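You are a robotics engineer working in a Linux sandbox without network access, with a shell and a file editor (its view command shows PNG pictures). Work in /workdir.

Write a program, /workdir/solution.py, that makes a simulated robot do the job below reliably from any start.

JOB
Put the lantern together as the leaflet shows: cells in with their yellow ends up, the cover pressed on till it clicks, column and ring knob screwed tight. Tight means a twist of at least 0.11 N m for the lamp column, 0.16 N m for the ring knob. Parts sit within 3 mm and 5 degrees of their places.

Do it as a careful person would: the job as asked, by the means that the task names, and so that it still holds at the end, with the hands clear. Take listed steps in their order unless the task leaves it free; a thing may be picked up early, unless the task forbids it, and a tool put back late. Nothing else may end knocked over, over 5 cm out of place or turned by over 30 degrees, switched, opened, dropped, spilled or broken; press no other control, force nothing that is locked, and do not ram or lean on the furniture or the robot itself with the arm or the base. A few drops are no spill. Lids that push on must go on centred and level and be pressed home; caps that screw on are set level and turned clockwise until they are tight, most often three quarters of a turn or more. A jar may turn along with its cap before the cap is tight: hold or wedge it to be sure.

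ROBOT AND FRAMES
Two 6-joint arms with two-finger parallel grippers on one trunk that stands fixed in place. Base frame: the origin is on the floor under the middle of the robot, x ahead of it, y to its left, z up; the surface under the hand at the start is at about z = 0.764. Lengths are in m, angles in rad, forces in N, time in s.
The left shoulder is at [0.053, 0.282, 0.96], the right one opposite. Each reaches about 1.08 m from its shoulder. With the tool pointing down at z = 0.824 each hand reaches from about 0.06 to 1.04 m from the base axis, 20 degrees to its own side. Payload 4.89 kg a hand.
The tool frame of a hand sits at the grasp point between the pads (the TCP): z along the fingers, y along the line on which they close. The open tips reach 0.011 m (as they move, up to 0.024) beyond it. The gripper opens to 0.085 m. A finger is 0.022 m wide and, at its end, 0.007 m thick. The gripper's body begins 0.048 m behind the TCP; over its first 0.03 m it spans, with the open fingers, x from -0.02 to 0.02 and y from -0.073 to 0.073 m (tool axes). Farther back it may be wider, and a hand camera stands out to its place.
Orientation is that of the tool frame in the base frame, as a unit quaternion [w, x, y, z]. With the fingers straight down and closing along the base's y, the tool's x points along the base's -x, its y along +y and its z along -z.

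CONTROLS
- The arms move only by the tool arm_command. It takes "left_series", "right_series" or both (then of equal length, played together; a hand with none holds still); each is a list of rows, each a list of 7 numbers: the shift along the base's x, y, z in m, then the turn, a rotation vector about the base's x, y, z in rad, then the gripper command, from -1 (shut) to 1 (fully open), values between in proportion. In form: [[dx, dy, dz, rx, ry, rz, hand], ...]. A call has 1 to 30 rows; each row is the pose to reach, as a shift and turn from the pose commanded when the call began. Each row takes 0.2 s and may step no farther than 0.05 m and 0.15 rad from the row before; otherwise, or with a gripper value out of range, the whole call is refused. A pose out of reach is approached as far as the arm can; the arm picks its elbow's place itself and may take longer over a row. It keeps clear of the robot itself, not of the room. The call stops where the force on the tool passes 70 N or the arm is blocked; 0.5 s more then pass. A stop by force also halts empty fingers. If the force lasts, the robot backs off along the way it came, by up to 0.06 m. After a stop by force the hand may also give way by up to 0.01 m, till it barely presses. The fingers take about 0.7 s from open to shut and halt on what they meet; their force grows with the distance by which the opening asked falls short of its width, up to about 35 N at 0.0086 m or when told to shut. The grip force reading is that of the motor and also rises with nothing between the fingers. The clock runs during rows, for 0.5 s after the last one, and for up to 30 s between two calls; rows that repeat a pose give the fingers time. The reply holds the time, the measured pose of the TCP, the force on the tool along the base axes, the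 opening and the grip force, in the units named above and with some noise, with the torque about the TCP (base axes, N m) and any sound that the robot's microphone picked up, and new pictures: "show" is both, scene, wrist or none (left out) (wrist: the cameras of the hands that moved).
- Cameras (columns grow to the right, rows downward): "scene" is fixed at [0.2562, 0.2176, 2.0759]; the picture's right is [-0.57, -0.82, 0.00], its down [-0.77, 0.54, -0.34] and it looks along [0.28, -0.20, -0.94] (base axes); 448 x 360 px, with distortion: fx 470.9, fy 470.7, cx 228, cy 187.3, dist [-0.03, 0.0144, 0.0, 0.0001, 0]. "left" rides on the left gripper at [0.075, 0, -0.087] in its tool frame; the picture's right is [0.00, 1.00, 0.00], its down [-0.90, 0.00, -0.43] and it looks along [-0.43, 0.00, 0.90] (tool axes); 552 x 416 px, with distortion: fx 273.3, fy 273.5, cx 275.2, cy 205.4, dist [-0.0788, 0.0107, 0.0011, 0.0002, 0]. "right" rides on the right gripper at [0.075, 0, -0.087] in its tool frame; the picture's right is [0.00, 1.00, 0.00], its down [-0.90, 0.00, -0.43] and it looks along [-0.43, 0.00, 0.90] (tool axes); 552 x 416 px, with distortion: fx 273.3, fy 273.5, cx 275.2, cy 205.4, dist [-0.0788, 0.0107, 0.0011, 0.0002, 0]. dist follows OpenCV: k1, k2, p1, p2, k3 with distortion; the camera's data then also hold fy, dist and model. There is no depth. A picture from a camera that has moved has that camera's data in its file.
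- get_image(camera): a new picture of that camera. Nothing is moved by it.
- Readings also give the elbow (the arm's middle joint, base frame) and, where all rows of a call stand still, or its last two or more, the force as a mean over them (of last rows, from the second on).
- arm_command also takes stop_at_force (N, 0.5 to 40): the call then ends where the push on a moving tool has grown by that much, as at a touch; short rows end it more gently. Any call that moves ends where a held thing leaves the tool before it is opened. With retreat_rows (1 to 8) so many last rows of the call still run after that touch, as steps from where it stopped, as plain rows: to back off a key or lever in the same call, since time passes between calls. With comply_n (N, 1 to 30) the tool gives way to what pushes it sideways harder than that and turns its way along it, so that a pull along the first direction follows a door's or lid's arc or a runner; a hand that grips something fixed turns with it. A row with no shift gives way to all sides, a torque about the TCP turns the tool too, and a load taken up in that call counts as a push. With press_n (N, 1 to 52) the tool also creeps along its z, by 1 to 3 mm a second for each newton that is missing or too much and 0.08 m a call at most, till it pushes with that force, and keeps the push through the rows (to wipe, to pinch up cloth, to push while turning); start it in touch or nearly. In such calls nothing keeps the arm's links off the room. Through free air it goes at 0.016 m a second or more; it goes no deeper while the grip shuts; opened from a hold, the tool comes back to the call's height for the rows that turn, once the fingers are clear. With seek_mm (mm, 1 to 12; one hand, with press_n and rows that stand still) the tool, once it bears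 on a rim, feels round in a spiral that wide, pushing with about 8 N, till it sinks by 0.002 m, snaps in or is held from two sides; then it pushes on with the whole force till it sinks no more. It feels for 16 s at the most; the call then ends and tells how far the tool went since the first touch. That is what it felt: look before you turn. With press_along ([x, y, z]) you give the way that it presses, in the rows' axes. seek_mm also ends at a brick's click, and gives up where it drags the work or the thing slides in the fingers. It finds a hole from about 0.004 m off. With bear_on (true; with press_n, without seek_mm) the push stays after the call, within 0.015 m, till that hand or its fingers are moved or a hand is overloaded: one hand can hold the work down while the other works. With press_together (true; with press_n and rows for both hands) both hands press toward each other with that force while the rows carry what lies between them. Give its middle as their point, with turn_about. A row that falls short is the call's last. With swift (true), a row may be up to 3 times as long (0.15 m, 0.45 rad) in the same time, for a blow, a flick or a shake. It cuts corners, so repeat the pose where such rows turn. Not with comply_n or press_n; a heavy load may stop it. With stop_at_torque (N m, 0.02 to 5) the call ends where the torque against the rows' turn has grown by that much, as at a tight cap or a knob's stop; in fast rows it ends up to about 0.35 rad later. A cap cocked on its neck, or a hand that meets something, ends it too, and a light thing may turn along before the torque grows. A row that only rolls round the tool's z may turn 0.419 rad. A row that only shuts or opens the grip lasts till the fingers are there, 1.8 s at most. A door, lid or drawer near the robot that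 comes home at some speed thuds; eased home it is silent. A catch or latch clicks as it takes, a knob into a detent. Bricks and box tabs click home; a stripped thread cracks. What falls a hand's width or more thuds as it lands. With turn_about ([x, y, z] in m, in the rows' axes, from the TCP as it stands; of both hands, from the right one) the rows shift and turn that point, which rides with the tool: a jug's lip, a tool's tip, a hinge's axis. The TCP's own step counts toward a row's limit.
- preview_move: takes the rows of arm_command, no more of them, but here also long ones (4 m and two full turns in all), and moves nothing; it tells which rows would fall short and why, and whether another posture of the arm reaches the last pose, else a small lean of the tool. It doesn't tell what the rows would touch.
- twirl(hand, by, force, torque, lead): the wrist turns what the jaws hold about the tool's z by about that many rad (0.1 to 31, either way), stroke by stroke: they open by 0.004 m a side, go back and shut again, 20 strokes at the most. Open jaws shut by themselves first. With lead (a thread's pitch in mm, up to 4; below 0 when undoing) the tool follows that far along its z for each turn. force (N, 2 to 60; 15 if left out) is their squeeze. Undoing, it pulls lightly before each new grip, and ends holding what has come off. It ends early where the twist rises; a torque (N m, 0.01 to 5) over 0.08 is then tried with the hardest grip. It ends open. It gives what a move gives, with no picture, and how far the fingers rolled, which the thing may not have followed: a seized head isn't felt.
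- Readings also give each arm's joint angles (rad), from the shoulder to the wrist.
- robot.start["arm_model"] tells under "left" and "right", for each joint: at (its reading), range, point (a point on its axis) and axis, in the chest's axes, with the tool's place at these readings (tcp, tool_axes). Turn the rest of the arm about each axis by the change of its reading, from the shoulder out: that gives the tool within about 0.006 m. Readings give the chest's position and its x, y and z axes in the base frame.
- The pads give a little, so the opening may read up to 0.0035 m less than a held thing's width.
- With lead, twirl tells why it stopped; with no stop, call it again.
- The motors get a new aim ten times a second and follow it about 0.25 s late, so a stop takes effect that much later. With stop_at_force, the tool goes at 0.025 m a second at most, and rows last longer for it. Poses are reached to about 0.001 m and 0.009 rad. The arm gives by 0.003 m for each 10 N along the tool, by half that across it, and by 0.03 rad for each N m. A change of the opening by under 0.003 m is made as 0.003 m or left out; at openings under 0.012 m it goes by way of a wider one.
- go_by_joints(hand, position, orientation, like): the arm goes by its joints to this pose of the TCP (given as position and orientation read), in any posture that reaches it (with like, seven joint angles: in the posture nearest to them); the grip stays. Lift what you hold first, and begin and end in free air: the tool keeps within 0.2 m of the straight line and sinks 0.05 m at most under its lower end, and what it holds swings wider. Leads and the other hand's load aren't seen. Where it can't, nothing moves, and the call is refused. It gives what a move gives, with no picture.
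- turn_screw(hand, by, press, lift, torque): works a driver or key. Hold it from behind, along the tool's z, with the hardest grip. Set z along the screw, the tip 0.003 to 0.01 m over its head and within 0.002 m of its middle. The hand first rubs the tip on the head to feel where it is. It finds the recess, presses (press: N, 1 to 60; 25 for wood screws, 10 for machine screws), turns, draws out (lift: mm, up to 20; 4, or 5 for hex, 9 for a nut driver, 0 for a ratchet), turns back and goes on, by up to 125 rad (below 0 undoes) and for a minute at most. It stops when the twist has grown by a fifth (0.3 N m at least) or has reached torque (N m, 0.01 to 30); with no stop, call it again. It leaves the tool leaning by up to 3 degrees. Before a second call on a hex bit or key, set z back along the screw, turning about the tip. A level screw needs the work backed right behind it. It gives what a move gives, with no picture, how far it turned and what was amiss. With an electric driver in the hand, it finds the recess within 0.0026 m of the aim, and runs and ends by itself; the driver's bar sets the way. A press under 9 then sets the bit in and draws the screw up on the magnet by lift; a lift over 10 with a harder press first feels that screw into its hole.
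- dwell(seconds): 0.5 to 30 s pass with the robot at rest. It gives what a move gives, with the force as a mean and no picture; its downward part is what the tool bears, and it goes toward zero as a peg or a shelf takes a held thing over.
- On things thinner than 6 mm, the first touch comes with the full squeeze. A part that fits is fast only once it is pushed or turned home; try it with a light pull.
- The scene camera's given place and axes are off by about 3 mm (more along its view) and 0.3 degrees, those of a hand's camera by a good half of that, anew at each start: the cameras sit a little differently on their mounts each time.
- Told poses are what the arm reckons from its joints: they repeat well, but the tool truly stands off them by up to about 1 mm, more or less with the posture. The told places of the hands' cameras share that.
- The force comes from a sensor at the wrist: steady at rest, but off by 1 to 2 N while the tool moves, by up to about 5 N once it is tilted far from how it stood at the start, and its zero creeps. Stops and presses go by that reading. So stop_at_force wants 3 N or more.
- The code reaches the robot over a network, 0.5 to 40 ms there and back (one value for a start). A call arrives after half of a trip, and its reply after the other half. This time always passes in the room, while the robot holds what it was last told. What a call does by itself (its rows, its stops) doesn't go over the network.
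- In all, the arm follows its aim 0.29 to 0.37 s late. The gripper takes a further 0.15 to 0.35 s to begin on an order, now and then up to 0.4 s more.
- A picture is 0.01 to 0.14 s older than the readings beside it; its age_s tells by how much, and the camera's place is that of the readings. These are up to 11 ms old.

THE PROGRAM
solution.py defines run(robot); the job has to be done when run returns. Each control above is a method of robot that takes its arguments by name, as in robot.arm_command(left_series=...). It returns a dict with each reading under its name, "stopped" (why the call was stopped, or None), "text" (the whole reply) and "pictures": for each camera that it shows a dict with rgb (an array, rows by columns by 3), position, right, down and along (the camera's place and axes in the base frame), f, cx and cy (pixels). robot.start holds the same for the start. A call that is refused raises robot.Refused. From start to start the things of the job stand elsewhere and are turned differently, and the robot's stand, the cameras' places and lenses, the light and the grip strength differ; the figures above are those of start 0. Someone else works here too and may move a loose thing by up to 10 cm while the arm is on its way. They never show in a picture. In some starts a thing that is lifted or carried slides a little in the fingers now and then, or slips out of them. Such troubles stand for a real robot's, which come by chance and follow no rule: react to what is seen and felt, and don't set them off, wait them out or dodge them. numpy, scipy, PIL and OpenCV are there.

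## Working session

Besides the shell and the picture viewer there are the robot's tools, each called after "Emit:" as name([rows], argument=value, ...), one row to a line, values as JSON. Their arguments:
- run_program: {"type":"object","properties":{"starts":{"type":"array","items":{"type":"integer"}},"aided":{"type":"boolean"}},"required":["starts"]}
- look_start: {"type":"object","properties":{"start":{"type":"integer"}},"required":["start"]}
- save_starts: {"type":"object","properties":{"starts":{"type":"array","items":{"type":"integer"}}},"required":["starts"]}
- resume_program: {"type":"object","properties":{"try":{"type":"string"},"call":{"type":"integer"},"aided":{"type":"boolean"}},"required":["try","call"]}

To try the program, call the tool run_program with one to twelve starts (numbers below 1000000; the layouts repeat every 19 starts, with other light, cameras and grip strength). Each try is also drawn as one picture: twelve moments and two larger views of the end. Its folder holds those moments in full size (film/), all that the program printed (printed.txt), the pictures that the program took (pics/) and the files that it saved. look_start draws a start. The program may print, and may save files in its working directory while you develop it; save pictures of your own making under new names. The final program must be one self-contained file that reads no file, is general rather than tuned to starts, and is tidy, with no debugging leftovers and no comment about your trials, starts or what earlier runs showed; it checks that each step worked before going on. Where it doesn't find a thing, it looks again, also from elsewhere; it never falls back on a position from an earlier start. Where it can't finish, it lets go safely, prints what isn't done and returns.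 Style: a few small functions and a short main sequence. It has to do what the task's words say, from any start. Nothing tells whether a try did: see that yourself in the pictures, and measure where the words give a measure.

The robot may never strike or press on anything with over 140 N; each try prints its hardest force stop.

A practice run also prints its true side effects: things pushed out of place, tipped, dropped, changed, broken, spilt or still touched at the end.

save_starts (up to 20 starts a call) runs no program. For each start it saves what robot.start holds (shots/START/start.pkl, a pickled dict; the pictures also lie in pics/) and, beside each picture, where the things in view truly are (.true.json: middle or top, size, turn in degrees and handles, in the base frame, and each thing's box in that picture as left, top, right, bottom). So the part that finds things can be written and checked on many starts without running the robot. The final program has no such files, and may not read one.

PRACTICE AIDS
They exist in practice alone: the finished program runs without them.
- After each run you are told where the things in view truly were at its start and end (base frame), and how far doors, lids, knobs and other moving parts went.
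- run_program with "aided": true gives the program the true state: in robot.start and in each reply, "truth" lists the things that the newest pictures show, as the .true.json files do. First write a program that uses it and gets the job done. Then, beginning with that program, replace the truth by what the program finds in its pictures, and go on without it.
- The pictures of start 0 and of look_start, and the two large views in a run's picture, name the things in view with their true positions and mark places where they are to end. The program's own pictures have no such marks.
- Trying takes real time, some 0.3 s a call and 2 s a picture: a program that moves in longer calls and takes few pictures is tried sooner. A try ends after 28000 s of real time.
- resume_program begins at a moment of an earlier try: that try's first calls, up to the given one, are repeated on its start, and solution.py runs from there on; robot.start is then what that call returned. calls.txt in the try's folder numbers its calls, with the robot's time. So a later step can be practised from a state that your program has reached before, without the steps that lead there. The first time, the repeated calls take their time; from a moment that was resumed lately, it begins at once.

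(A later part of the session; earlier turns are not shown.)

```bash
cd /workdir && cat src/3_search.py src/4_arms.py
```

```text
# ---------------------------------------------------------------- finding things

GRID = 0.004
FOUND, SEEN, SURE = 0.2, 0.25, 0.36  # shares of an outline that has to lie on edges
LEAFLET_HALF = 0.21
LEVEL = np.eye(3)[:2]


def table_grid(z, centre=(0.72, 0.0), half=(0.36, 0.6)):
    x, y = np.meshgrid(*[np.arange(c - h, c + h, GRID) for c, h in zip(centre, half)], indexing="ij")
    return np.dstack([x, y, np.full_like(x, z)])


def colour_share(views, colours, points, others=()):
    """For each point, the share of the views that show one of these colours there."""
    flat = points.reshape(-1, 3)
    hits, seen = np.zeros(len(flat)), np.zeros(len(flat))
    for view in views:
        visible = view.sees(flat, others)
        u, v = np.round(view.project(flat[visible])).astype(int).T
        hits[visible] += np.any([view.colours[c][v, u] for c in colours], axis=0)
        seen += visible
    return (hits / np.maximum(seen, 1)).reshape(points.shape[:-1])


def solid(mask, size=3):
    return cv2.morphologyEx(mask.astype(np.uint8), cv2.MORPH_OPEN, np.ones((size, size)))


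def find_board(views):
    """The pose of the board's top, x across it and away from the robot."""
    grid = table_grid(BOARD_Z)
    count, labels, stats, _ = cv2.connectedComponentsWithStats(solid(colour_share(views, ["wood"], grid) > 0.5))
    if count < 2:
        return None
    points = grid[labels == 1 + stats[1:, cv2.CC_STAT_AREA].argmax()]
    centre, size, angle = cv2.minAreaRect(points[:, :2].astype(np.float32))
    if np.abs(np.sort(size) - 2 * BOARD_HALF).max() > 0.04:
        return None
    return upright(centre, BOARD_Z, np.radians((angle + 45) % 90 - 45))


def find_leaflet(views, board):
    """The pose of the leaflet that leans behind the board: at the middle of its foot, z up the sheet."""
    sheet = board @ Pose(np.array([BOARD_HALF[0] + 0.02, 0, TABLE_Z - BOARD_Z]), turn([0, 0.5, 0]))
    across = np.arange(-0.4, 0.4, GRID)
    paper = colour_share(views, ["grey"], sheet.world([[(0, y, z) for y in across] for z in (0.008, 0.02, 0.035)]))
    fit = np.convolve(paper.mean(axis=0) - 0.4, np.ones(int(2 * LEAFLET_HALF / GRID)), "same")
    return sheet.shifted(sheet.R[:, 1] * across[fit.argmax()])


class Table:
    """What stays where it is: the board with its holders, the leaflet, the things beside the board."""

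    def __init__(self):
        self.board, self.leaflet, self.clutter = None, None, np.zeros((0, 3))

    def find(self, views):
        board = self.board = find_board(views)
        if not board:
            return False
        self.leaflet = find_leaflet(views, board)
        sheet = [(0, y, z) for y in np.linspace(-1, 1, 38) * (LEAFLET_HALF + 0.01) for z in np.arange(0, 0.31, 0.012)]
        holders = [table_grid(0.016, middle, half).reshape(-1, 3) for middle, half in HOLDERS]
        grid = table_grid(BOARD_Z + 0.016, board.p[:2] + [0.03, 0], BOARD_HALF + [0.13, 0.28])
        far = (self.beyond_edge(grid)[..., 1] > 0.09) | (board.local(grid)[..., 0] > BOARD_HALF[0] + 0.07)
        beside = solid(colour_share(views, ["foreign"], grid) > 0.6) * far
        beside = grid[::2, ::2][beside[::2, ::2] > 0]
        self.clutter = np.vstack([self.leaflet.world(sheet), *map(board.world, holders), beside, beside + UP * 0.035])
        return True

    def beyond_edge(self, points):
        """How far points lie outside the board's edges, along its x and y."""
        return np.abs(self.board.local(points)[..., :2]) - BOARD_HALF if self.board else -BOARD_HALF

    def floor(self, points, margin=0.0):
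        return np.where(self.beyond_edge(points).max(axis=-1) < margin, BOARD_Z, TABLE_Z)

    def floors(self, spot):
        """The heights at which a thing may stand here: two near the board's edge."""
        return {float(self.floor(spot, margin)) for margin in (-0.01, 0.01)}

    def settled(self, part, tilt=0.03, drop=0.002):
        """The part laid exactly on the nearest floor, or None if it is farther from that than tilt and drop."""
        axis, height = part.pose.axis, part.shape.radius if part.lying else part.shape.length / 2
        z = min((floor + height for floor in self.floors(part.middle)), key=lambda z: abs(z - part.middle[2]))
        level = unit(axis * [1, 1, 0]) if part.lying else UP
        if axis @ level < np.cos(tilt) or abs(z - part.middle[2]) > drop:
            return None
        foot = np.r_[part.middle[:2], z] - level * part.shape.length / 2
        return Part(part.shape, Pose(foot, swing(axis, level) @ part.pose.R), part.score)

    def behind_leaflet(self, points):
        q = self.leaflet.local(points)
        return (q[..., 0] > 0.005) & (np.abs(q[..., 1]) < LEAFLET_HALF - 0.005)


def distance_to(parts, points):
    """The distance of points from the nearest of the parts, each taken as a stack of cylinders."""
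    best = np.full(np.shape(points)[:-1], 1.0)
    for part in parts:
        q = part.pose.local(points)
        r, h = np.hypot(q[..., 0], q[..., 1]), q[..., 2]
        for radius, height in part.shape.drums:
            side, end = r - radius, np.maximum(-h, h - height)
            outside = np.hypot(np.maximum(side, 0), np.maximum(end, 0))
            best = np.minimum(best, outside + np.minimum(np.maximum(side, end), 0))
    return best


def lying_at(shape, spot, z, yaw):
    """The pose of a part on its side, with its top toward yaw and its own y upward."""
    R = turn(UP * (yaw + np.pi / 2)) @ turn([np.pi / 2, 0, 0])
    return Pose(upright(spot, z + shape.radius).p - R[:, 2] * shape.length / 2, R)


def attitudes(shape, spot, table):
    """The ways a part may rest with its middle over this spot."""
    board, beyond = table.board, table.beyond_edge(spot)
    spins = {BASE: np.arange(10) * 2 * np.pi / 30, KNOB: np.arange(6) * np.pi / 6}.get(shape, [0.0])
    poses = [upright(spot, z, spin) for z in table.floors(spot) for spin in spins]
    if abs(beyond.max()) < shape.radius + 0.01 and shape.radius > 0.02:
        k = beyond.argmax()
        outward = board.R[:, k] * np.sign(board.local(spot)[k])
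        for tilt in (0.0, 0.14, 0.27):
            R = turn(np.cross(UP, outward) * tilt)
            poses.append(Pose(upright(spot, BOARD_Z - 0.006 * tilt).p - R[:, 2] * [1, 1, 0] * shape.length / 2, R))
    if shape.rolls:
        yaws = np.arange(18 if shape.clear else 36) * np.pi / 18
        poses += [lying_at(shape, spot, z, yaw) for z in table.floors(spot) for yaw in yaws]
    return [Part(shape, pose) for pose in poses]


def slide_onto_edges(parts, views, span, others=(), axes=LEVEL):
    """The shift along the axes, up to span, that lays the parts' outlines on most edges, and their share."""
    step = 0.0055 * min((np.linalg.norm(view.camera.p - parts[-1].middle) for view in views), default=1.0)
    steps = np.linspace(-span, span, 2 * round(span / step) + 1)
    shifts = np.dstack(np.meshgrid(*[steps] * len(axes))).reshape(-1, len(axes))
    total, count = np.zeros(len(shifts)), 10
    for view, part in itertools.product(views, parts):
        _, pixels, normals = contour(view, part, [other for other in (*parts, *others) if other is not part])
        origin, *ends = view.project(part.middle + np.vstack([np.zeros(3), axes * 0.001]))
        places = pixels + (shifts @ (np.array(ends) - origin) * 1000)[:, None]
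        u, v = np.clip(np.round(places), 0, np.array(view.image.shape[1::-1]) - 1).astype(int).transpose(2, 0, 1)
        bins = np.round(np.arctan2(normals[:, 1], normals[:, 0]) / np.pi * ORIENTATIONS).astype(int) % ORIENTATIONS
        total, count = total + view.edges[bins, v, u].sum(axis=1, dtype=np.float32), count + len(pixels)
    return shifts[total.argmax()] @ axes, total.max() / count


def colour_match(part, views, others):
    """From 0 to 1: the part shows its colours, above all at its top, and they end at its outline."""
    shares = [colour_share(views, [colour], part.pose.world(ring), others).mean() for ring, colour in part.shape.colours]
    spilt = []
    for view in views:
        pixels = view.project(part.skin)
        middle, rays = pixels.mean(axis=0), circle(24)[:, :2]
        corners = pixels[(pixels @ rays.T).argmax(axis=0)]
        around = np.vstack([corners, (corners + np.roll(corners, 1, axis=0)) / 2])
        around = around + 6 * unit(around - middle)
        u, v = np.clip(np.round(around), 0, np.array(view.image.shape[1::-1]) - 1).astype(int).T
        spilt.append(np.any([view.colours[colour][v, u] for _, colour in part.shape.colours], axis=0).mean())
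    return min(0.1 + 1.6 * np.mean(shares), 0.1 + 3 * shares[-1], 1.0) * (1 - np.mean(spilt))


def nudged(part, views, others, span, axes=LEVEL):
    """The part slid onto the edges near it."""
    shift, share = slide_onto_edges([part], views, span, others, axes)
    return Part(part.shape, part.pose.shifted(shift), share)


def refine(part, views, others, height=0.0005, tipping=0.005):
    """The part's pose fitted to the pictures, and scored by its edges."""
    sigma = [0.004, 0.004, height, tipping, tipping, 0.1, 0.3]
    part = moved(part, adjust(lambda x: ([moved(part, x)], None), sigma, views, others, (4, 3, 2.5, 2, 1.5, 1.5)))
    part.score = support([part], views, others)
    return part


def rested(part, views, table, others):
    """The fit near a guess, scored by edges and colours: flat on the floor unless it is clearly propped up."""
    fit = refine(part, views, others, height=0.002, tipping=0.1)
    flat = table.settled(fit, tilt=0.2, drop=0.006)
    flat = flat and refine(flat, views, others)
    if flat and flat.score > 0.85 * fit.score:
        fit = flat
    fit.score *= colour_match(fit, views, others)
    return fit


def best_views(views, spot, others=(), count=3):
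    around = spot + np.array([[0, 0, 0], [0.03, 0, 0.03], [-0.03, 0, 0], [0, 0.03, 0], [0, -0.03, 0]])
    seen = [(-view.sees(around).sum() * view.sees(around[:1], others).sum(), np.linalg.norm(view.camera.p - spot), k)
            for k, view in enumerate(views)]
    return [views[k] for hits, _, k in sorted(seen)[:count] if hits <= -3]


def likely_spots(shape, views, table, others, count):
    """Spots on and around the board where the pictures agree on the shape's colours."""
    levels = [(BOARD_Z + max(ring[0, 2] for ring, _ in shape.colours[:2]), 0.6 * shape.radius)]
    levels += [(BOARD_Z - 0.004 + shape.radius, shape.length / 4)] * shape.rolls
    spots = []
    for z, blur in levels:
        grid = table_grid(z, table.board.p[:2] - [0.02, 0], BOARD_HALF + [0.13, 0.16])
        shares = [colour_share(views, [colour], grid, others) for colour in {colour for _, colour in shape.colours}]
        share = sum(shares) * (distance_to(others, grid) > 0.003) * ~table.behind_leaflet(grid + [0.02, 0, 0])
        near, far = (cv2.GaussianBlur(share, (0, 0), k * blur / GRID) for k in (1, 3))
        merit = (near - 0.7 * far) * np.all([maximum_filter(share, 21) > 0 for share in shares], axis=0)
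        peaks = (merit == maximum_filter(merit, 7)) & (merit > 0.04)
        spots += zip(merit[peaks], grid[peaks])
    chosen = []
    for _, spot in sorted(spots, key=lambda s: -s[0]):
        if all(np.linalg.norm((spot - other)[:2]) > 0.012 for other in chosen):
            chosen.append(spot)
    return chosen[:count]


def search(shape, views, table, others, wanted=1, known=()):
    """The best fits of this shape in the pictures, apart from the other parts; known fits compete with new ones."""
    guesses = []
    for spot in likely_spots(shape, views, table, others, 6 + 2 * wanted if shape.rolls else 20):
        near = best_views(views, spot, others)
        here = [nudged(part, near[:2], (), 0.015) for part in attitudes(shape, spot, table) if near]
        here = [(part.score * colour_match(part, near[:2], ()), part, near) for part in here
                if not table.behind_leaflet(part.skin).any()]
        guesses += sorted(here, key=lambda guess: -guess[0])[:3]
    guesses.sort(key=lambda guess: -guess[0])
    fits = [rested(part, near, table, others) for _, part, near in guesses[:3 + 4 * wanted]]
    found = []
    for part in sorted([*known, *fits], key=lambda part: -part.score):
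        if part.score > FOUND and distance_to([*others, *found], part.middle) > shape.radius / 2:
            found.append(part)
    return found[:wanted]


def placed(stack, x):
    """A stack of parts shifted by x[:3] and turned by x[3] about the axis of the lowest."""
    return [moved(part, np.r_[x[:3], 0, 0, x[3], 0], pivot=stack[0].pose.p) for part in stack]


def fit_stack(stack, views, others=()):
    """The score and the fit of a stack near its place; it is taken to have slid only if that fits clearly better."""
    fits = []
    for shift in (np.zeros(3), slide_onto_edges(stack, views, 0.008, others)[0]):
        start = placed(stack, np.r_[shift, 0])
        fit = placed(start, adjust(lambda x: (placed(start, x), None), [0.003, 0.003, 0.0001, 0.1], views, others))
        fits.append((support(fit, views, others) - 6 * np.linalg.norm(fit[0].pose.p - stack[0].pose.p), fit))
    return max(fits, key=lambda fit: fit[0])


def relocated(stack, views, board):
    """The stack moved to where on the board it fits best, and then turned."""
    spots = board.world(table_grid(0.0, (0, 0), BOARD_HALF - 0.02)[::5, ::5].reshape(-1, 3))
    shifts = np.c_[spots - stack[0].pose.p, np.zeros(len(spots))]
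    for moves, span in ((shifts, 0.011), (np.outer(np.arange(48), [0, 0, 0, np.pi / 24]), 0.003)):
        tries = [placed(stack, move) for move in moves]
        slides = [slide_onto_edges(there, best_views(views, there[0].middle, count=2), span) for there in tries]
        best = np.argmax([share for _, share in slides])
        stack = placed(tries[best], np.r_[slides[best][0], 0])
    return stack


# ---------------------------------------------------------------- the arms

OPEN = 0.085
APPROACH, RELEASE = 0.02, 0.01  # how much wider than a part the fingers open
MAX_ROLL = 2.95
HOUSING = np.array([((-0.034, -0.034, -0.17), (0.034, 0.034, -0.092)),
                    ((-0.052, -0.03, -0.12), (-0.03, 0.03, -0.082)),
                    ((0.03, -0.03, -0.115), (0.1, 0.03, -0.082))])
LINK_RADIUS = 0.045
# The room that is needed and the room that is liked: fingers, rest of the hand, wrist and forearm, held part.
NEEDED_ROOM = np.repeat([0.0005, 0.004, 0.005, 0.003], [4, 6, 4, 1])
LIKED_ROOM = np.repeat([0.008, 0.02, 0.03, 0.025], [4, 6, 4, 1])


class Trouble(Exception):
    """A step did not go as planned."""


def tool_frame(bearing, lean=0.0):
    """Fingers down with the camera toward the bearing; a positive lean lowers the camera."""
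    return turn(UP * bearing) @ turn([0, lean, 0]) @ np.diag([1.0, -1.0, -1.0])


def hand_points(gap, count):
    """A lattice of points in each box of the hand, in the tool frame."""
    boxes = np.vstack([gripper_boxes(gap), HOUSING])
    shares = np.array(list(itertools.product(np.linspace(0, 1, count), repeat=3)))
    return boxes[:, :1] + shares * (boxes[:, 1:] - boxes[:, :1])


def between(a, b, step=0.04):
    """Poses on the straight way from a to b, a left out."""
    spin = Rotation.from_matrix(b.R @ a.R.T).as_rotvec()
    count = int(max(np.linalg.norm(b.p - a.p) / step, np.linalg.norm(spin) / 0.12)) + 1
    return [Pose(a.p + (b.p - a.p) * t, turn(spin * t) @ a.R) for t in np.arange(1, count + 1) / count]


class Arm:
    """One arm: its readings, its geometry and its plain moves."""

    def __init__(self, robot, side):
        self.robot, self.side, self.sign = robot, side, {"left": 1, "right": -1}[side]
        self.shoulder = np.array(robot.start["chest position"]) + robot.start["arm_model"][side]["point"][0]
        self.rest = Pose(np.array([0.4, 0.46 * self.sign, 1.08]), DOWN)
        self.grip, self.held, self.heard, self.unloaded = OPEN, None, "", 0.0
        self.camera_fix, self.calibrated = Pose(np.zeros(3), np.eye(3)), False
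        self.read(robot.start)

    def read(self, reply):
        w, *xyz = reply[self.side + "_orientation"]
        self.tool = Pose(np.array(reply[self.side + "_position"]), Rotation.from_quat([*xyz, w]).as_matrix())
        self.gap, self.push, self.twist = (reply[self.side + "_finger_gap"], reply[self.side + "_ft_force"][2],
                                           reply[self.side + "_ft_torque"][2])
        self.stopped, self.text = reply["stopped"], reply["text"]
        self.heard += "".join(line for line in self.text.splitlines() if line.startswith("heard"))

    def look(self):
        view = View(self.robot.get_image(camera=self.side)["pictures"][self.side], self.tool, self.gap)
        view.arm, view.camera = self, view.told @ self.camera_fix
        return view

    def wrist(self, position, axis):
        """The wrist's centre, the bearing of the arm's plane and the axis on which the hand swivels."""
        centre = position - 0.242 * axis
        x, y, _ = centre - self.shoulder
        bearing = np.arctan2(y, x) + self.sign * np.arcsin(0.1333 / max(np.hypot(x, y), 0.14))
        return centre, bearing, unit(np.cross(axis, heading(bearing + np.pi / 2)))

    def roll(self, tool):
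        """The angle of the last joint, about the tool's z."""
        swivel = self.wrist(tool.p, tool.axis)[2]
        return np.arctan2(swivel @ tool.R[:, 1], -swivel @ tool.R[:, 0])

    def links(self, tool):
        """The line through hand, wrist and forearm, and how much farther the arm could stretch."""
        centre, bearing, swivel = self.wrist(tool.p, tool.axis)
        knuckle, out = centre - 0.0997 * swivel, heading(bearing)
        r, h = (knuckle - self.shoulder) @ out, knuckle[2] - self.shoulder[2]
        span = np.hypot(r, h)
        rise = np.arctan2(h, r) + np.arccos(min((0.425 ** 2 + span ** 2 - 0.392 ** 2) / (0.85 * span), 1))
        elbow = self.shoulder + 0.425 * (out * np.cos(rise) + UP * np.sin(rise))
        line = [tool.p - 0.16 * tool.axis, centre, knuckle, self.shoulder + out * r + UP * h, elbow]
        return np.array(line), min(0.812 - span, r - 0.14)

    def skin(self, tool):
        """Points on the arm, for the other one to keep clear of."""
        line = self.links(tool)[0]
        core = np.vstack([np.linspace(a, b, 6) for a, b in zip(line, line[1:])])
        ball = unit(np.array(list(itertools.product((-1.0, 0.0, 1.0), repeat=3)))) * (LINK_RADIUS + 0.01)
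        return np.vstack([(core[:, None] + ball).reshape(-1, 3), tool.world(hand_points(self.gap, 3).reshape(-1, 3))])

    def risk(self, tool, gap, cloud, table, held=None):
        """How tight a pose is among these points: 0 with room all round, infinite if it can't be taken."""
        line, slack = self.links(tool)
        if slack < 0 or abs(self.roll(tool)) > MAX_ROLL:
            return np.inf
        corners, near = hand_points(gap, 2), tool.local(cloud)
        near = near[(np.abs(near + UP * 0.07) < 0.135).all(axis=1)]
        apart = np.maximum(np.maximum(corners[:, :1] - near, near - corners[:, -1:]), 0)
        room = np.sqrt((apart ** 2).sum(axis=2).min(axis=1, initial=1.0))
        corners = tool.world(corners)
        room = list(np.minimum(room, (corners[..., 2] - table.floor(corners, 0.003)).min(axis=1)))
        for a, b in zip(line, line[1:]):
            near = cloud[cloud[:, 2] > min(a[2], b[2]) - 0.08] - a
            near -= np.clip(near @ (b - a) / ((b - a) @ (b - a)), 0, 1)[:, None] * (b - a)
            room.append(min(np.sqrt((near ** 2).sum(axis=1).min(initial=1.0)), b[2] - BOARD_Z) - LINK_RADIUS)
        room.append(1.0)
        if held:
            part = Part(held.shape, tool @ held.pose)
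            near = cloud[(np.abs(cloud - part.middle) < 0.1).all(axis=1)]
            room[-1] = min(distance_to([part], near).min(initial=1.0), part.skin[:, 2].min() - BOARD_Z)
        if (room < NEEDED_ROOM).any():
            return np.inf
        return (np.maximum(1 - room / LIKED_ROOM, 0) ** 2).sum() + max(1 - slack / 0.03, 0) ** 2

    def sweep(self, a, b):
        """Poses from a to b that roll the hand the way its last joint allows."""
        rolls, bearings = zip(*[(self.roll(end), self.wrist(end.p, end.axis)[1]) for end in (a, b)])
        tip = Rotation.from_matrix(swing(a.axis, b.axis)).as_rotvec()
        count = int(max(np.linalg.norm(b.p - a.p) / 0.039,
                        (np.linalg.norm(tip) + np.ptp(rolls) + np.ptp(bearings)) / 0.115)) + 1
        poses = []
        for t in np.arange(1, count + 1) / count:
            position, z = a.p + (b.p - a.p) * t, turn(tip * t) @ a.axis
            x = turn(z * np.interp(t, (0, 1), rolls)) @ -self.wrist(position, z)[2]
            poses.append(Pose(position, np.c_[x, np.cross(z, x), z]))
        return [pose for start, end in zip([a, *poses], poses) for pose in between(start, end)]

    def raised(self, tool, z):
        """The pose lifted to this height at least, and drawn in if the arm is too short for it."""
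        if z < tool.p[2] + 0.005:
            return tool
        tool = tool.shifted(UP * (z - tool.p[2]))
        short = np.clip(0.005 - self.links(tool)[1], 0, 0.1)
        return tool.shifted(unit((self.shoulder - tool.p) * [1, 1, 0]) * 1.2 * short)

    def call(self, control, **arguments):
        """Runs one of the robot's controls, and checks that a held part has stayed in the fingers."""
        gap, held = self.gap, self.held
        try:
            self.read(control(**arguments))
        except self.robot.Refused as refusal:
            raise Trouble(f"a move was refused: {refusal}") from refusal
        if held and ("left the tool" in self.text or self.gap < 0.003):
            self.held = None
            raise Trouble(f"the {held.shape.name} slipped out of the fingers")
        if held and abs(self.gap - gap) > 0.004:
            raise Trouble(f"the {held.shape.name} turned in the fingers")

    def command(self, rows, **options):
        rows = [[*map(float, row), 2 * self.grip / OPEN - 1] for row in rows]
        self.call(self.robot.arm_command, **{self.side + "_series": rows}, **options)

    def play(self, poses, **options):
        """Runs through the poses; False if the arm was stopped on the way."""
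        while poses:
            rows = [np.r_[pose.p - self.tool.p, Rotation.from_matrix(pose.R @ self.tool.R.T).as_rotvec()]
                    for pose in poses[:30]]
            rows = list(itertools.takewhile(lambda row: np.linalg.norm(row[3:]) < 1.9, rows))
            self.command(rows, **options)
            if self.stopped:
                return False
            poses = poses[len(rows):]
        return True

    def follow(self, poses):
        """Runs through the poses in free air, and mends what is left over at the end."""
        goal = poses[-1]
        if self.play(poses) and np.linalg.norm(self.tool.p - goal.p) > 0.002:
            self.play(between(self.tool, goal))
        if self.stopped or np.linalg.norm(self.tool.p - goal.p) > 0.005:
            raise Trouble(f"the {self.side} hand fell short of its aim")

    def slide(self, goal):
        self.follow(between(self.tool, goal))

    def touch(self, goal, force=5):
        """Goes slowly toward the goal; True if it met something."""
        return not self.play(between(self.tool, goal, 0.01), stop_at_force=force)

    def press(self, force, rows, **options):
        """Pushes down; the push lasts until ease is called."""
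        self.unloaded = self.push
        self.command(np.zeros((rows, 6)), press_n=force, press_along=[0, 0, -1], **options)

    def ease(self):
        for _ in range(4):
            if self.push - self.unloaded > 2:
                self.command([[0, 0, 0.0004 * (self.push - self.unloaded), 0, 0, 0]] * 2)

    def set_grip(self, gap):
        self.grip = min(gap, OPEN)
        self.command(np.zeros((1, 6)))

    def let_go(self):
        width, self.held = self.held.shape.width, None
        self.set_grip(width + RELEASE)
```

```bash
cd /workdir && cat src/5_bench.py src/6_plans.py
```

```text
# ---------------------------------------------------------------- knowing the bench and moving over it

SURVEYS = [[(0.53, 0.33), (0.77, 0.33), (0.77, 0.1), (0.53, 0.1)],
           [(0.45, 0.2), (0.66, 0.42), (0.8, 0.2), (0.66, 0.0)]]


class Bench:
    """What is known: the table, the lantern as built so far (base first) and the loose parts."""

    def __init__(self, robot, wanted):
        self.arms = [Arm(robot, "left"), Arm(robot, "right")]
        self.table = Table()
        self.wanted, self.lantern, self.loose, self.surveyed = list(wanted), [], [], False

    def other(self, arm):
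        return self.arms[1 - self.arms.index(arm)]

    def cloud(self, arm, without=None, other_at=None):
        """Points on all that this arm has to keep clear of."""
        other = self.other(arm)
        skins = [part.skin for part in self.lantern + self.loose if part is not without]
        return np.vstack([self.table.clutter, other.skin(other_at or other.tool), *skins])

    def travel(self, arm, goal):
        """Takes the hand to the goal: up, across and down, no higher than is needed."""
        cloud = self.cloud(arm)

        def risk(tool):
            return min(arm.risk(tool, max(arm.gap, arm.grip), cloud, self.table, arm.held), 100)

        floor = min(arm.tool.p[2], goal.p[2]) if arm.held else 0.93
        routes, unavoidable = [], max(risk(arm.tool), risk(goal))
        for z in floor + np.arange(12) * 0.025:
            stops = [arm.tool, arm.raised(arm.tool, z), arm.raised(goal, z), goal]
            legs = [arm.sweep(a, b) for a, b in zip(stops, stops[1:]) if a is not b]
            poses = [arm.tool, *itertools.chain(*legs)]
            risks = [risk(pose) for a, b in zip(poses, poses[1:]) for pose in between(a, b, 0.021)]
            routes.append((max(risks), sum(risks), legs))
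            if max(risks) < min(unavoidable + 0.05, 100) and sum(risks) < 3 * unavoidable + 0.2:
                break
        worst, _, legs = min(routes, key=lambda route: route[1])
        if worst >= 100 > unavoidable:
            raise Trouble(f"there is no clear way for the {arm.side} hand")
        for leg in legs:
            arm.follow(leg)

    def park(self, arm):
        if np.linalg.norm(arm.tool.p - arm.rest.p) > 0.01:
            self.travel(arm, arm.rest)

    def photograph(self, spots, bearing=0.0):
        """Pictures of the table from above, each hand taking its own side."""
        views = []
        for arm in self.arms:
            self.park(self.other(arm))
            arm.grip = OPEN
            for x, y in spots:
                tool = Pose(np.array([x, y * arm.sign, 1.06]), tool_frame(np.pi + bearing * arm.sign))
                self.travel(arm, tool)
                views.append(arm.look())
        return views

    def calibrate(self, arm):
        """Finds how the hand's camera sits on its mount, from views of the base from several sides."""
        self.park(self.other(arm))
        base, views = self.lantern[0], []
        for bearing, lean in ((1.3, 0), (0, 0.45), (0, 0), (-1.3, 0)):
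            R = tool_frame(np.pi + bearing - 0.3 * arm.sign, lean)
            self.travel(arm, Pose(base.pose.p + UP * 0.04 - R @ [-0.027, 0, 0.135], R))
            views.append(arm.look())

        def model(x):
            return [moved(base, np.r_[x[:3], 0, 0, 0, x[3]])], Pose(x[4:7], turn(x[7:]))

        sigma = [0.005, 0.005, 0.0005, 0.1] + [0.002] * 3 + [0.005] * 3
        lantern, fix = model(adjust(model, sigma, views, reaches=(5, 4, 3, 2, 1.5, 1.5)))
        if min(support(lantern, [view]) for view in views) < 0.3:
            raise Trouble("the base is not where it was seen")
        self.lantern, arm.camera_fix, arm.calibrated = lantern, fix, True

    def survey(self):
        """Finds the lantern and the parts still wanted; looks from other places if one is missing or faint."""
        views = []
        for spots, bearing in zip(SURVEYS, (0.0, -0.8)):
            views += self.photograph(spots, bearing)
            seen = (self.table.board or self.table.find(views)) and self.find_lantern(views)
            if not seen:
                continue
            for arm in reversed(self.arms):
                if not arm.calibrated:
                    self.calibrate(arm)
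            for view in views:
                view.camera = view.told @ view.arm.camera_fix
            self.find_loose(views)
            if sum(part.score > (SEEN if part.shape.clear else SURE) for part in self.loose) == len(self.wanted):
                break
        if not seen:
            raise Trouble("the board with the base is not to be seen")
        self.surveyed = True

    def find_lantern(self, views):
        def fit(stack, others=()):
            return fit_stack(stack, best_views(views, stack[0].middle), others)

        fits = [fit(self.lantern, self.loose) if self.lantern else (0.0, [])]
        if fits[0][0] < SURE and len(self.lantern) > 1:
            fits.append(fit(relocated(self.lantern, views, self.table.board)))
        elif fits[0][0] < SURE:
            fits += [fit([self.table.settled(base, 0.2, 0.006) or base]) for base in search(BASE, views, self.table, [])]
        score, lantern = max(fits, key=lambda fit: fit[0])
        if score > SEEN:
            self.lantern = lantern
        return score > SEEN

    def find_loose(self, views):
        known, self.loose = self.loose, []
        for shape in sorted(set(self.wanted), key=[HOOD, COVER, CELL, COLUMN, KNOB, CONE, GLOBE].index):
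            others = self.lantern + self.loose
            fits = [self.refit(part, best_views(views, part.middle, others), others)
                    for part in known if part.shape is shape]
            fits = search(shape, views, self.table, others, self.wanted.count(shape), fits)
            self.loose += [self.table.settled(fit) or fit for fit in fits]

    def refit(self, part, views, others):
        """A loose part fitted to new pictures, near its old place."""
        flat = self.table.settled(part)
        leeway = {} if flat else {"height": 0.001, "tipping": 0.04}
        return refine(nudged(flat or part, views, others, 0.015), views, others, **leeway)

    def follow_part(self, part, view):
        """Updates a loose part from a close picture."""
        fit = self.refit(part, [view], [other for other in self.lantern + self.loose if other is not part])
        if fit.score < SEEN:
            raise Trouble(f"the {part.shape.name} is no longer where it was")
        part.pose = fit.pose

    def follow_lantern(self, view, others=()):
        """Updates the lantern from a close picture."""
        score, fit = fit_stack(self.lantern, [view], others)
        if score < SEEN:
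            raise Trouble("the lantern is no longer where it was")
        self.lantern = fit

    def confirm(self, part, view):
        """Adds a part to the lantern, if the picture shows it there."""
        score, (*lantern, part) = fit_stack([*self.lantern, part], [view])
        spins = [Part(part.shape, part.pose @ spun(angle)) for angle in np.arange(12) * np.pi / 12]
        if score < SEEN or max(support([spin], [view], lantern) for spin in spins) < FOUND:
            raise Trouble(f"the {part.shape.name} is not seen on the lantern")
        self.lantern = [*lantern, part]
        self.wanted.remove(part.shape)

    def seat(self, place):
        return Pose(self.lantern[0].pose.world(place), np.eye(3))

    @property
    def lantern_top(self):
        return max(part.pose.p[2] + part.shape.length for part in self.lantern)


# ---------------------------------------------------------------- choosing how to take a part

HOVER = 0.05
ABOVE = 0.008


@dataclass
class Plan:
    """One carry: the grasp in the part's resting frame, and the poses of part and tool at the other end."""
    cost: float
    arm: Arm
    part: Part
    grasp: Pose
    target: Pose
    tool: Pose

    @property
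    def pick(self):
        return resting_frame(self.part) @ self.grasp


def resting_frame(part):
    """The part's own frame; if it lies, spun so that y points up."""
    up = part.pose.R[2]
    return part.pose @ spun(np.arctan2(-up[0], up[1])) if part.lying else part.pose


def standing_grasp(shape, lean):
    """The tool in the part's frame, with the lowest corner of the pads at the shape's lowest height."""
    R, x = tool_frame(0, lean), np.clip(0.02 * lean, -0.007, 0.007)
    height = shape.lowest + (0.011 - abs(x)) * abs(np.sin(lean))
    return Pose(UP * height - R @ [x, 0, tip_depth(shape.width)], R)


def lying_grasp(shape, lean):
    """The tool in the frame of a lying part, with the lowest corner of the pads a little under its axis."""
    R, bite = tool_frame(0, lean), max(0.0065, 0.4 * shape.radius)
    depth = (bite - 0.011 * abs(np.cos(lean))) / abs(np.sin(lean))
    return spun(np.sign(lean) * np.pi / 2) @ Pose(UP * shape.lying_grip - R @ [0, 0, tip_depth(shape.width) - depth], R)


def way_in(part, tool, extra=0.0):
    """The shift back from a grasp that brings the fingertips clear of the part."""
    way = UP if part.lying else part.pose.axis
    tips = tool.world(hand_points(part.shape.width, 2)[0])
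    return way * ((part.skin @ way).max() - (tips @ way).min() + 0.01 + extra)


def cheapest(bench, arm, cloud, options, gap):
    """Of options (price, tool, way back, label), the one whose straight way is least tight: cost and label."""
    best, choice = np.inf, None
    options = [(price + 0.05 * abs(arm.roll(tool)), tool, way, label) for price, tool, way, label in options]
    for price, tool, way, label in sorted(options, key=lambda option: option[0]):
        worst, steps = 0.0, np.linspace(0, 1, int(np.linalg.norm(way) / 0.025) + 2)
        for t in np.roll(steps, 1):
            if price + worst < best:
                worst = max(worst, arm.risk(tool.shifted(way * t), gap, cloud, bench.table))
        if price + worst < best:
            best, choice = price + worst, label
    return best, choice


def best_pick(bench, arm, cloud, part, grasp):
    """The grasp turned about the part's axis to where it has most room."""
    spins = (0, 0.2, -0.2) if part.lying else np.arange(24) * np.pi / 12
    fussy = part.lying or part.shape.ring is not None
    options = []
    for spin in spins:
        tool = resting_frame(part) @ spun(spin) @ grasp
        options.append((2 * fussy * abs(np.sin(spin)), tool, way_in(part, tool, HOVER), spun(spin) @ grasp))
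    return cheapest(bench, arm, cloud, options, part.shape.width + APPROACH)


def best_plan(bench, part, grasps, targets, rise):
    """The best carry with one of the grasps (price, pose) to one of the targets (price, pose), or None."""
    best = Plan(np.inf, *[None] * 5)
    for arm in bench.arms:
        cloud = bench.cloud(arm, part, bench.other(arm).rest)
        reach = 0.5 * np.linalg.norm(part.middle - arm.shoulder)
        for price, grasp in grasps:
            cost, chosen = best_pick(bench, arm, cloud, part, grasp) if price + reach < best.cost else (np.inf, None)
            if price + reach + cost < best.cost:
                options = [(toll, target @ grasp, UP * rise, target) for toll, target in targets]
                more, target = cheapest(bench, arm, cloud, options, part.shape.width + RELEASE)
                if price + reach + cost + more < best.cost:
                    best = Plan(price + reach + cost + more, arm, part, chosen, target, target @ grasp)
    return best if best.arm else None


def free_spots(bench, part, count=8):
    """Free places on the board, each with a price: best near the part and in easy reach of both arms."""
    board, room = bench.table.board, part.shape.radius + part.shape.length / 4
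    spots = board.world(table_grid(0.0, (0, 0), BOARD_HALF - room - 0.01)[::4, ::4].reshape(-1, 3))
    cloud = np.vstack([bench.table.clutter, *[other.skin for other in bench.lantern + bench.loose if other is not part]])
    free = cKDTree(cloud[:, :2]).query(spots[:, :2])[0] - room
    reach = np.max([np.linalg.norm((spots - arm.shoulder)[:, :2], axis=1) for arm in bench.arms], axis=0)
    prices = np.linalg.norm(spots - part.middle, axis=1) + 5 * np.maximum(reach - 0.8, 0) + 10 * np.maximum(0.05 - free, 0)
    chosen = []
    for k in np.argsort(prices):
        if free[k] > 0.015 and all(np.linalg.norm(spots[k] - spot) > 0.045 for _, spot in chosen):
            chosen.append((prices[k], spots[k]))
    return chosen[:count]


def standing_places(bench, part):
    return [(price, upright(spot, spot[2], yaw)) for price, spot in free_spots(bench, part) for yaw in np.arange(12) * np.pi / 6]


def lying_places(bench, part, righting):
    """Places to lay a part down such that it can be taken from there to stand it up."""
    places = []
    for (price, spot), yaw in itertools.product(free_spots(bench, part, 4), np.arange(12) * np.pi / 6):
        there = Part(part.shape, lying_at(part.shape, spot, spot[2], yaw))
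        cost = min(best_pick(bench, arm, bench.cloud(arm, part, bench.other(arm).rest), there, righting)[0]
                   for arm in bench.arms)
        if cost < np.inf:
            places.append((price + cost, there.pose))
    return places


def plan_carry(bench, part, seat):
    """A carry to the seat if there is one; else one that leaves the part handier. Tells which it is."""
    shape = part.shape
    if not part.lying:
        grasps = [(2 * abs(lean) + 0.2 * (lean < 0), standing_grasp(shape, lean)) for lean in shape.leans]
        seats = [(0.0, seat @ spun(yaw)) for yaw in np.arange(24) * np.pi / 12]
        direct = best_plan(bench, part, grasps, seats, bench.lantern_top + ABOVE - seat.p[2])
        return direct or best_plan(bench, part, grasps, standing_places(bench, part), 0.03), bool(direct)
    righting = [(3 * abs(lean - 0.77), lying_grasp(shape, lean)) for lean in (0.77, 0.65, 0.9)]
    plumb = [(2 * abs(off), lying_grasp(shape, side * np.pi / 2 + off)) for off in (0, 0.25, -0.25) for side in (1, -1)]
    return (best_plan(bench, part, righting, standing_places(bench, part), 0.03)
            or best_plan(bench, part, plumb, lying_places(bench, part, righting[0][1]), 0.03)), False
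```

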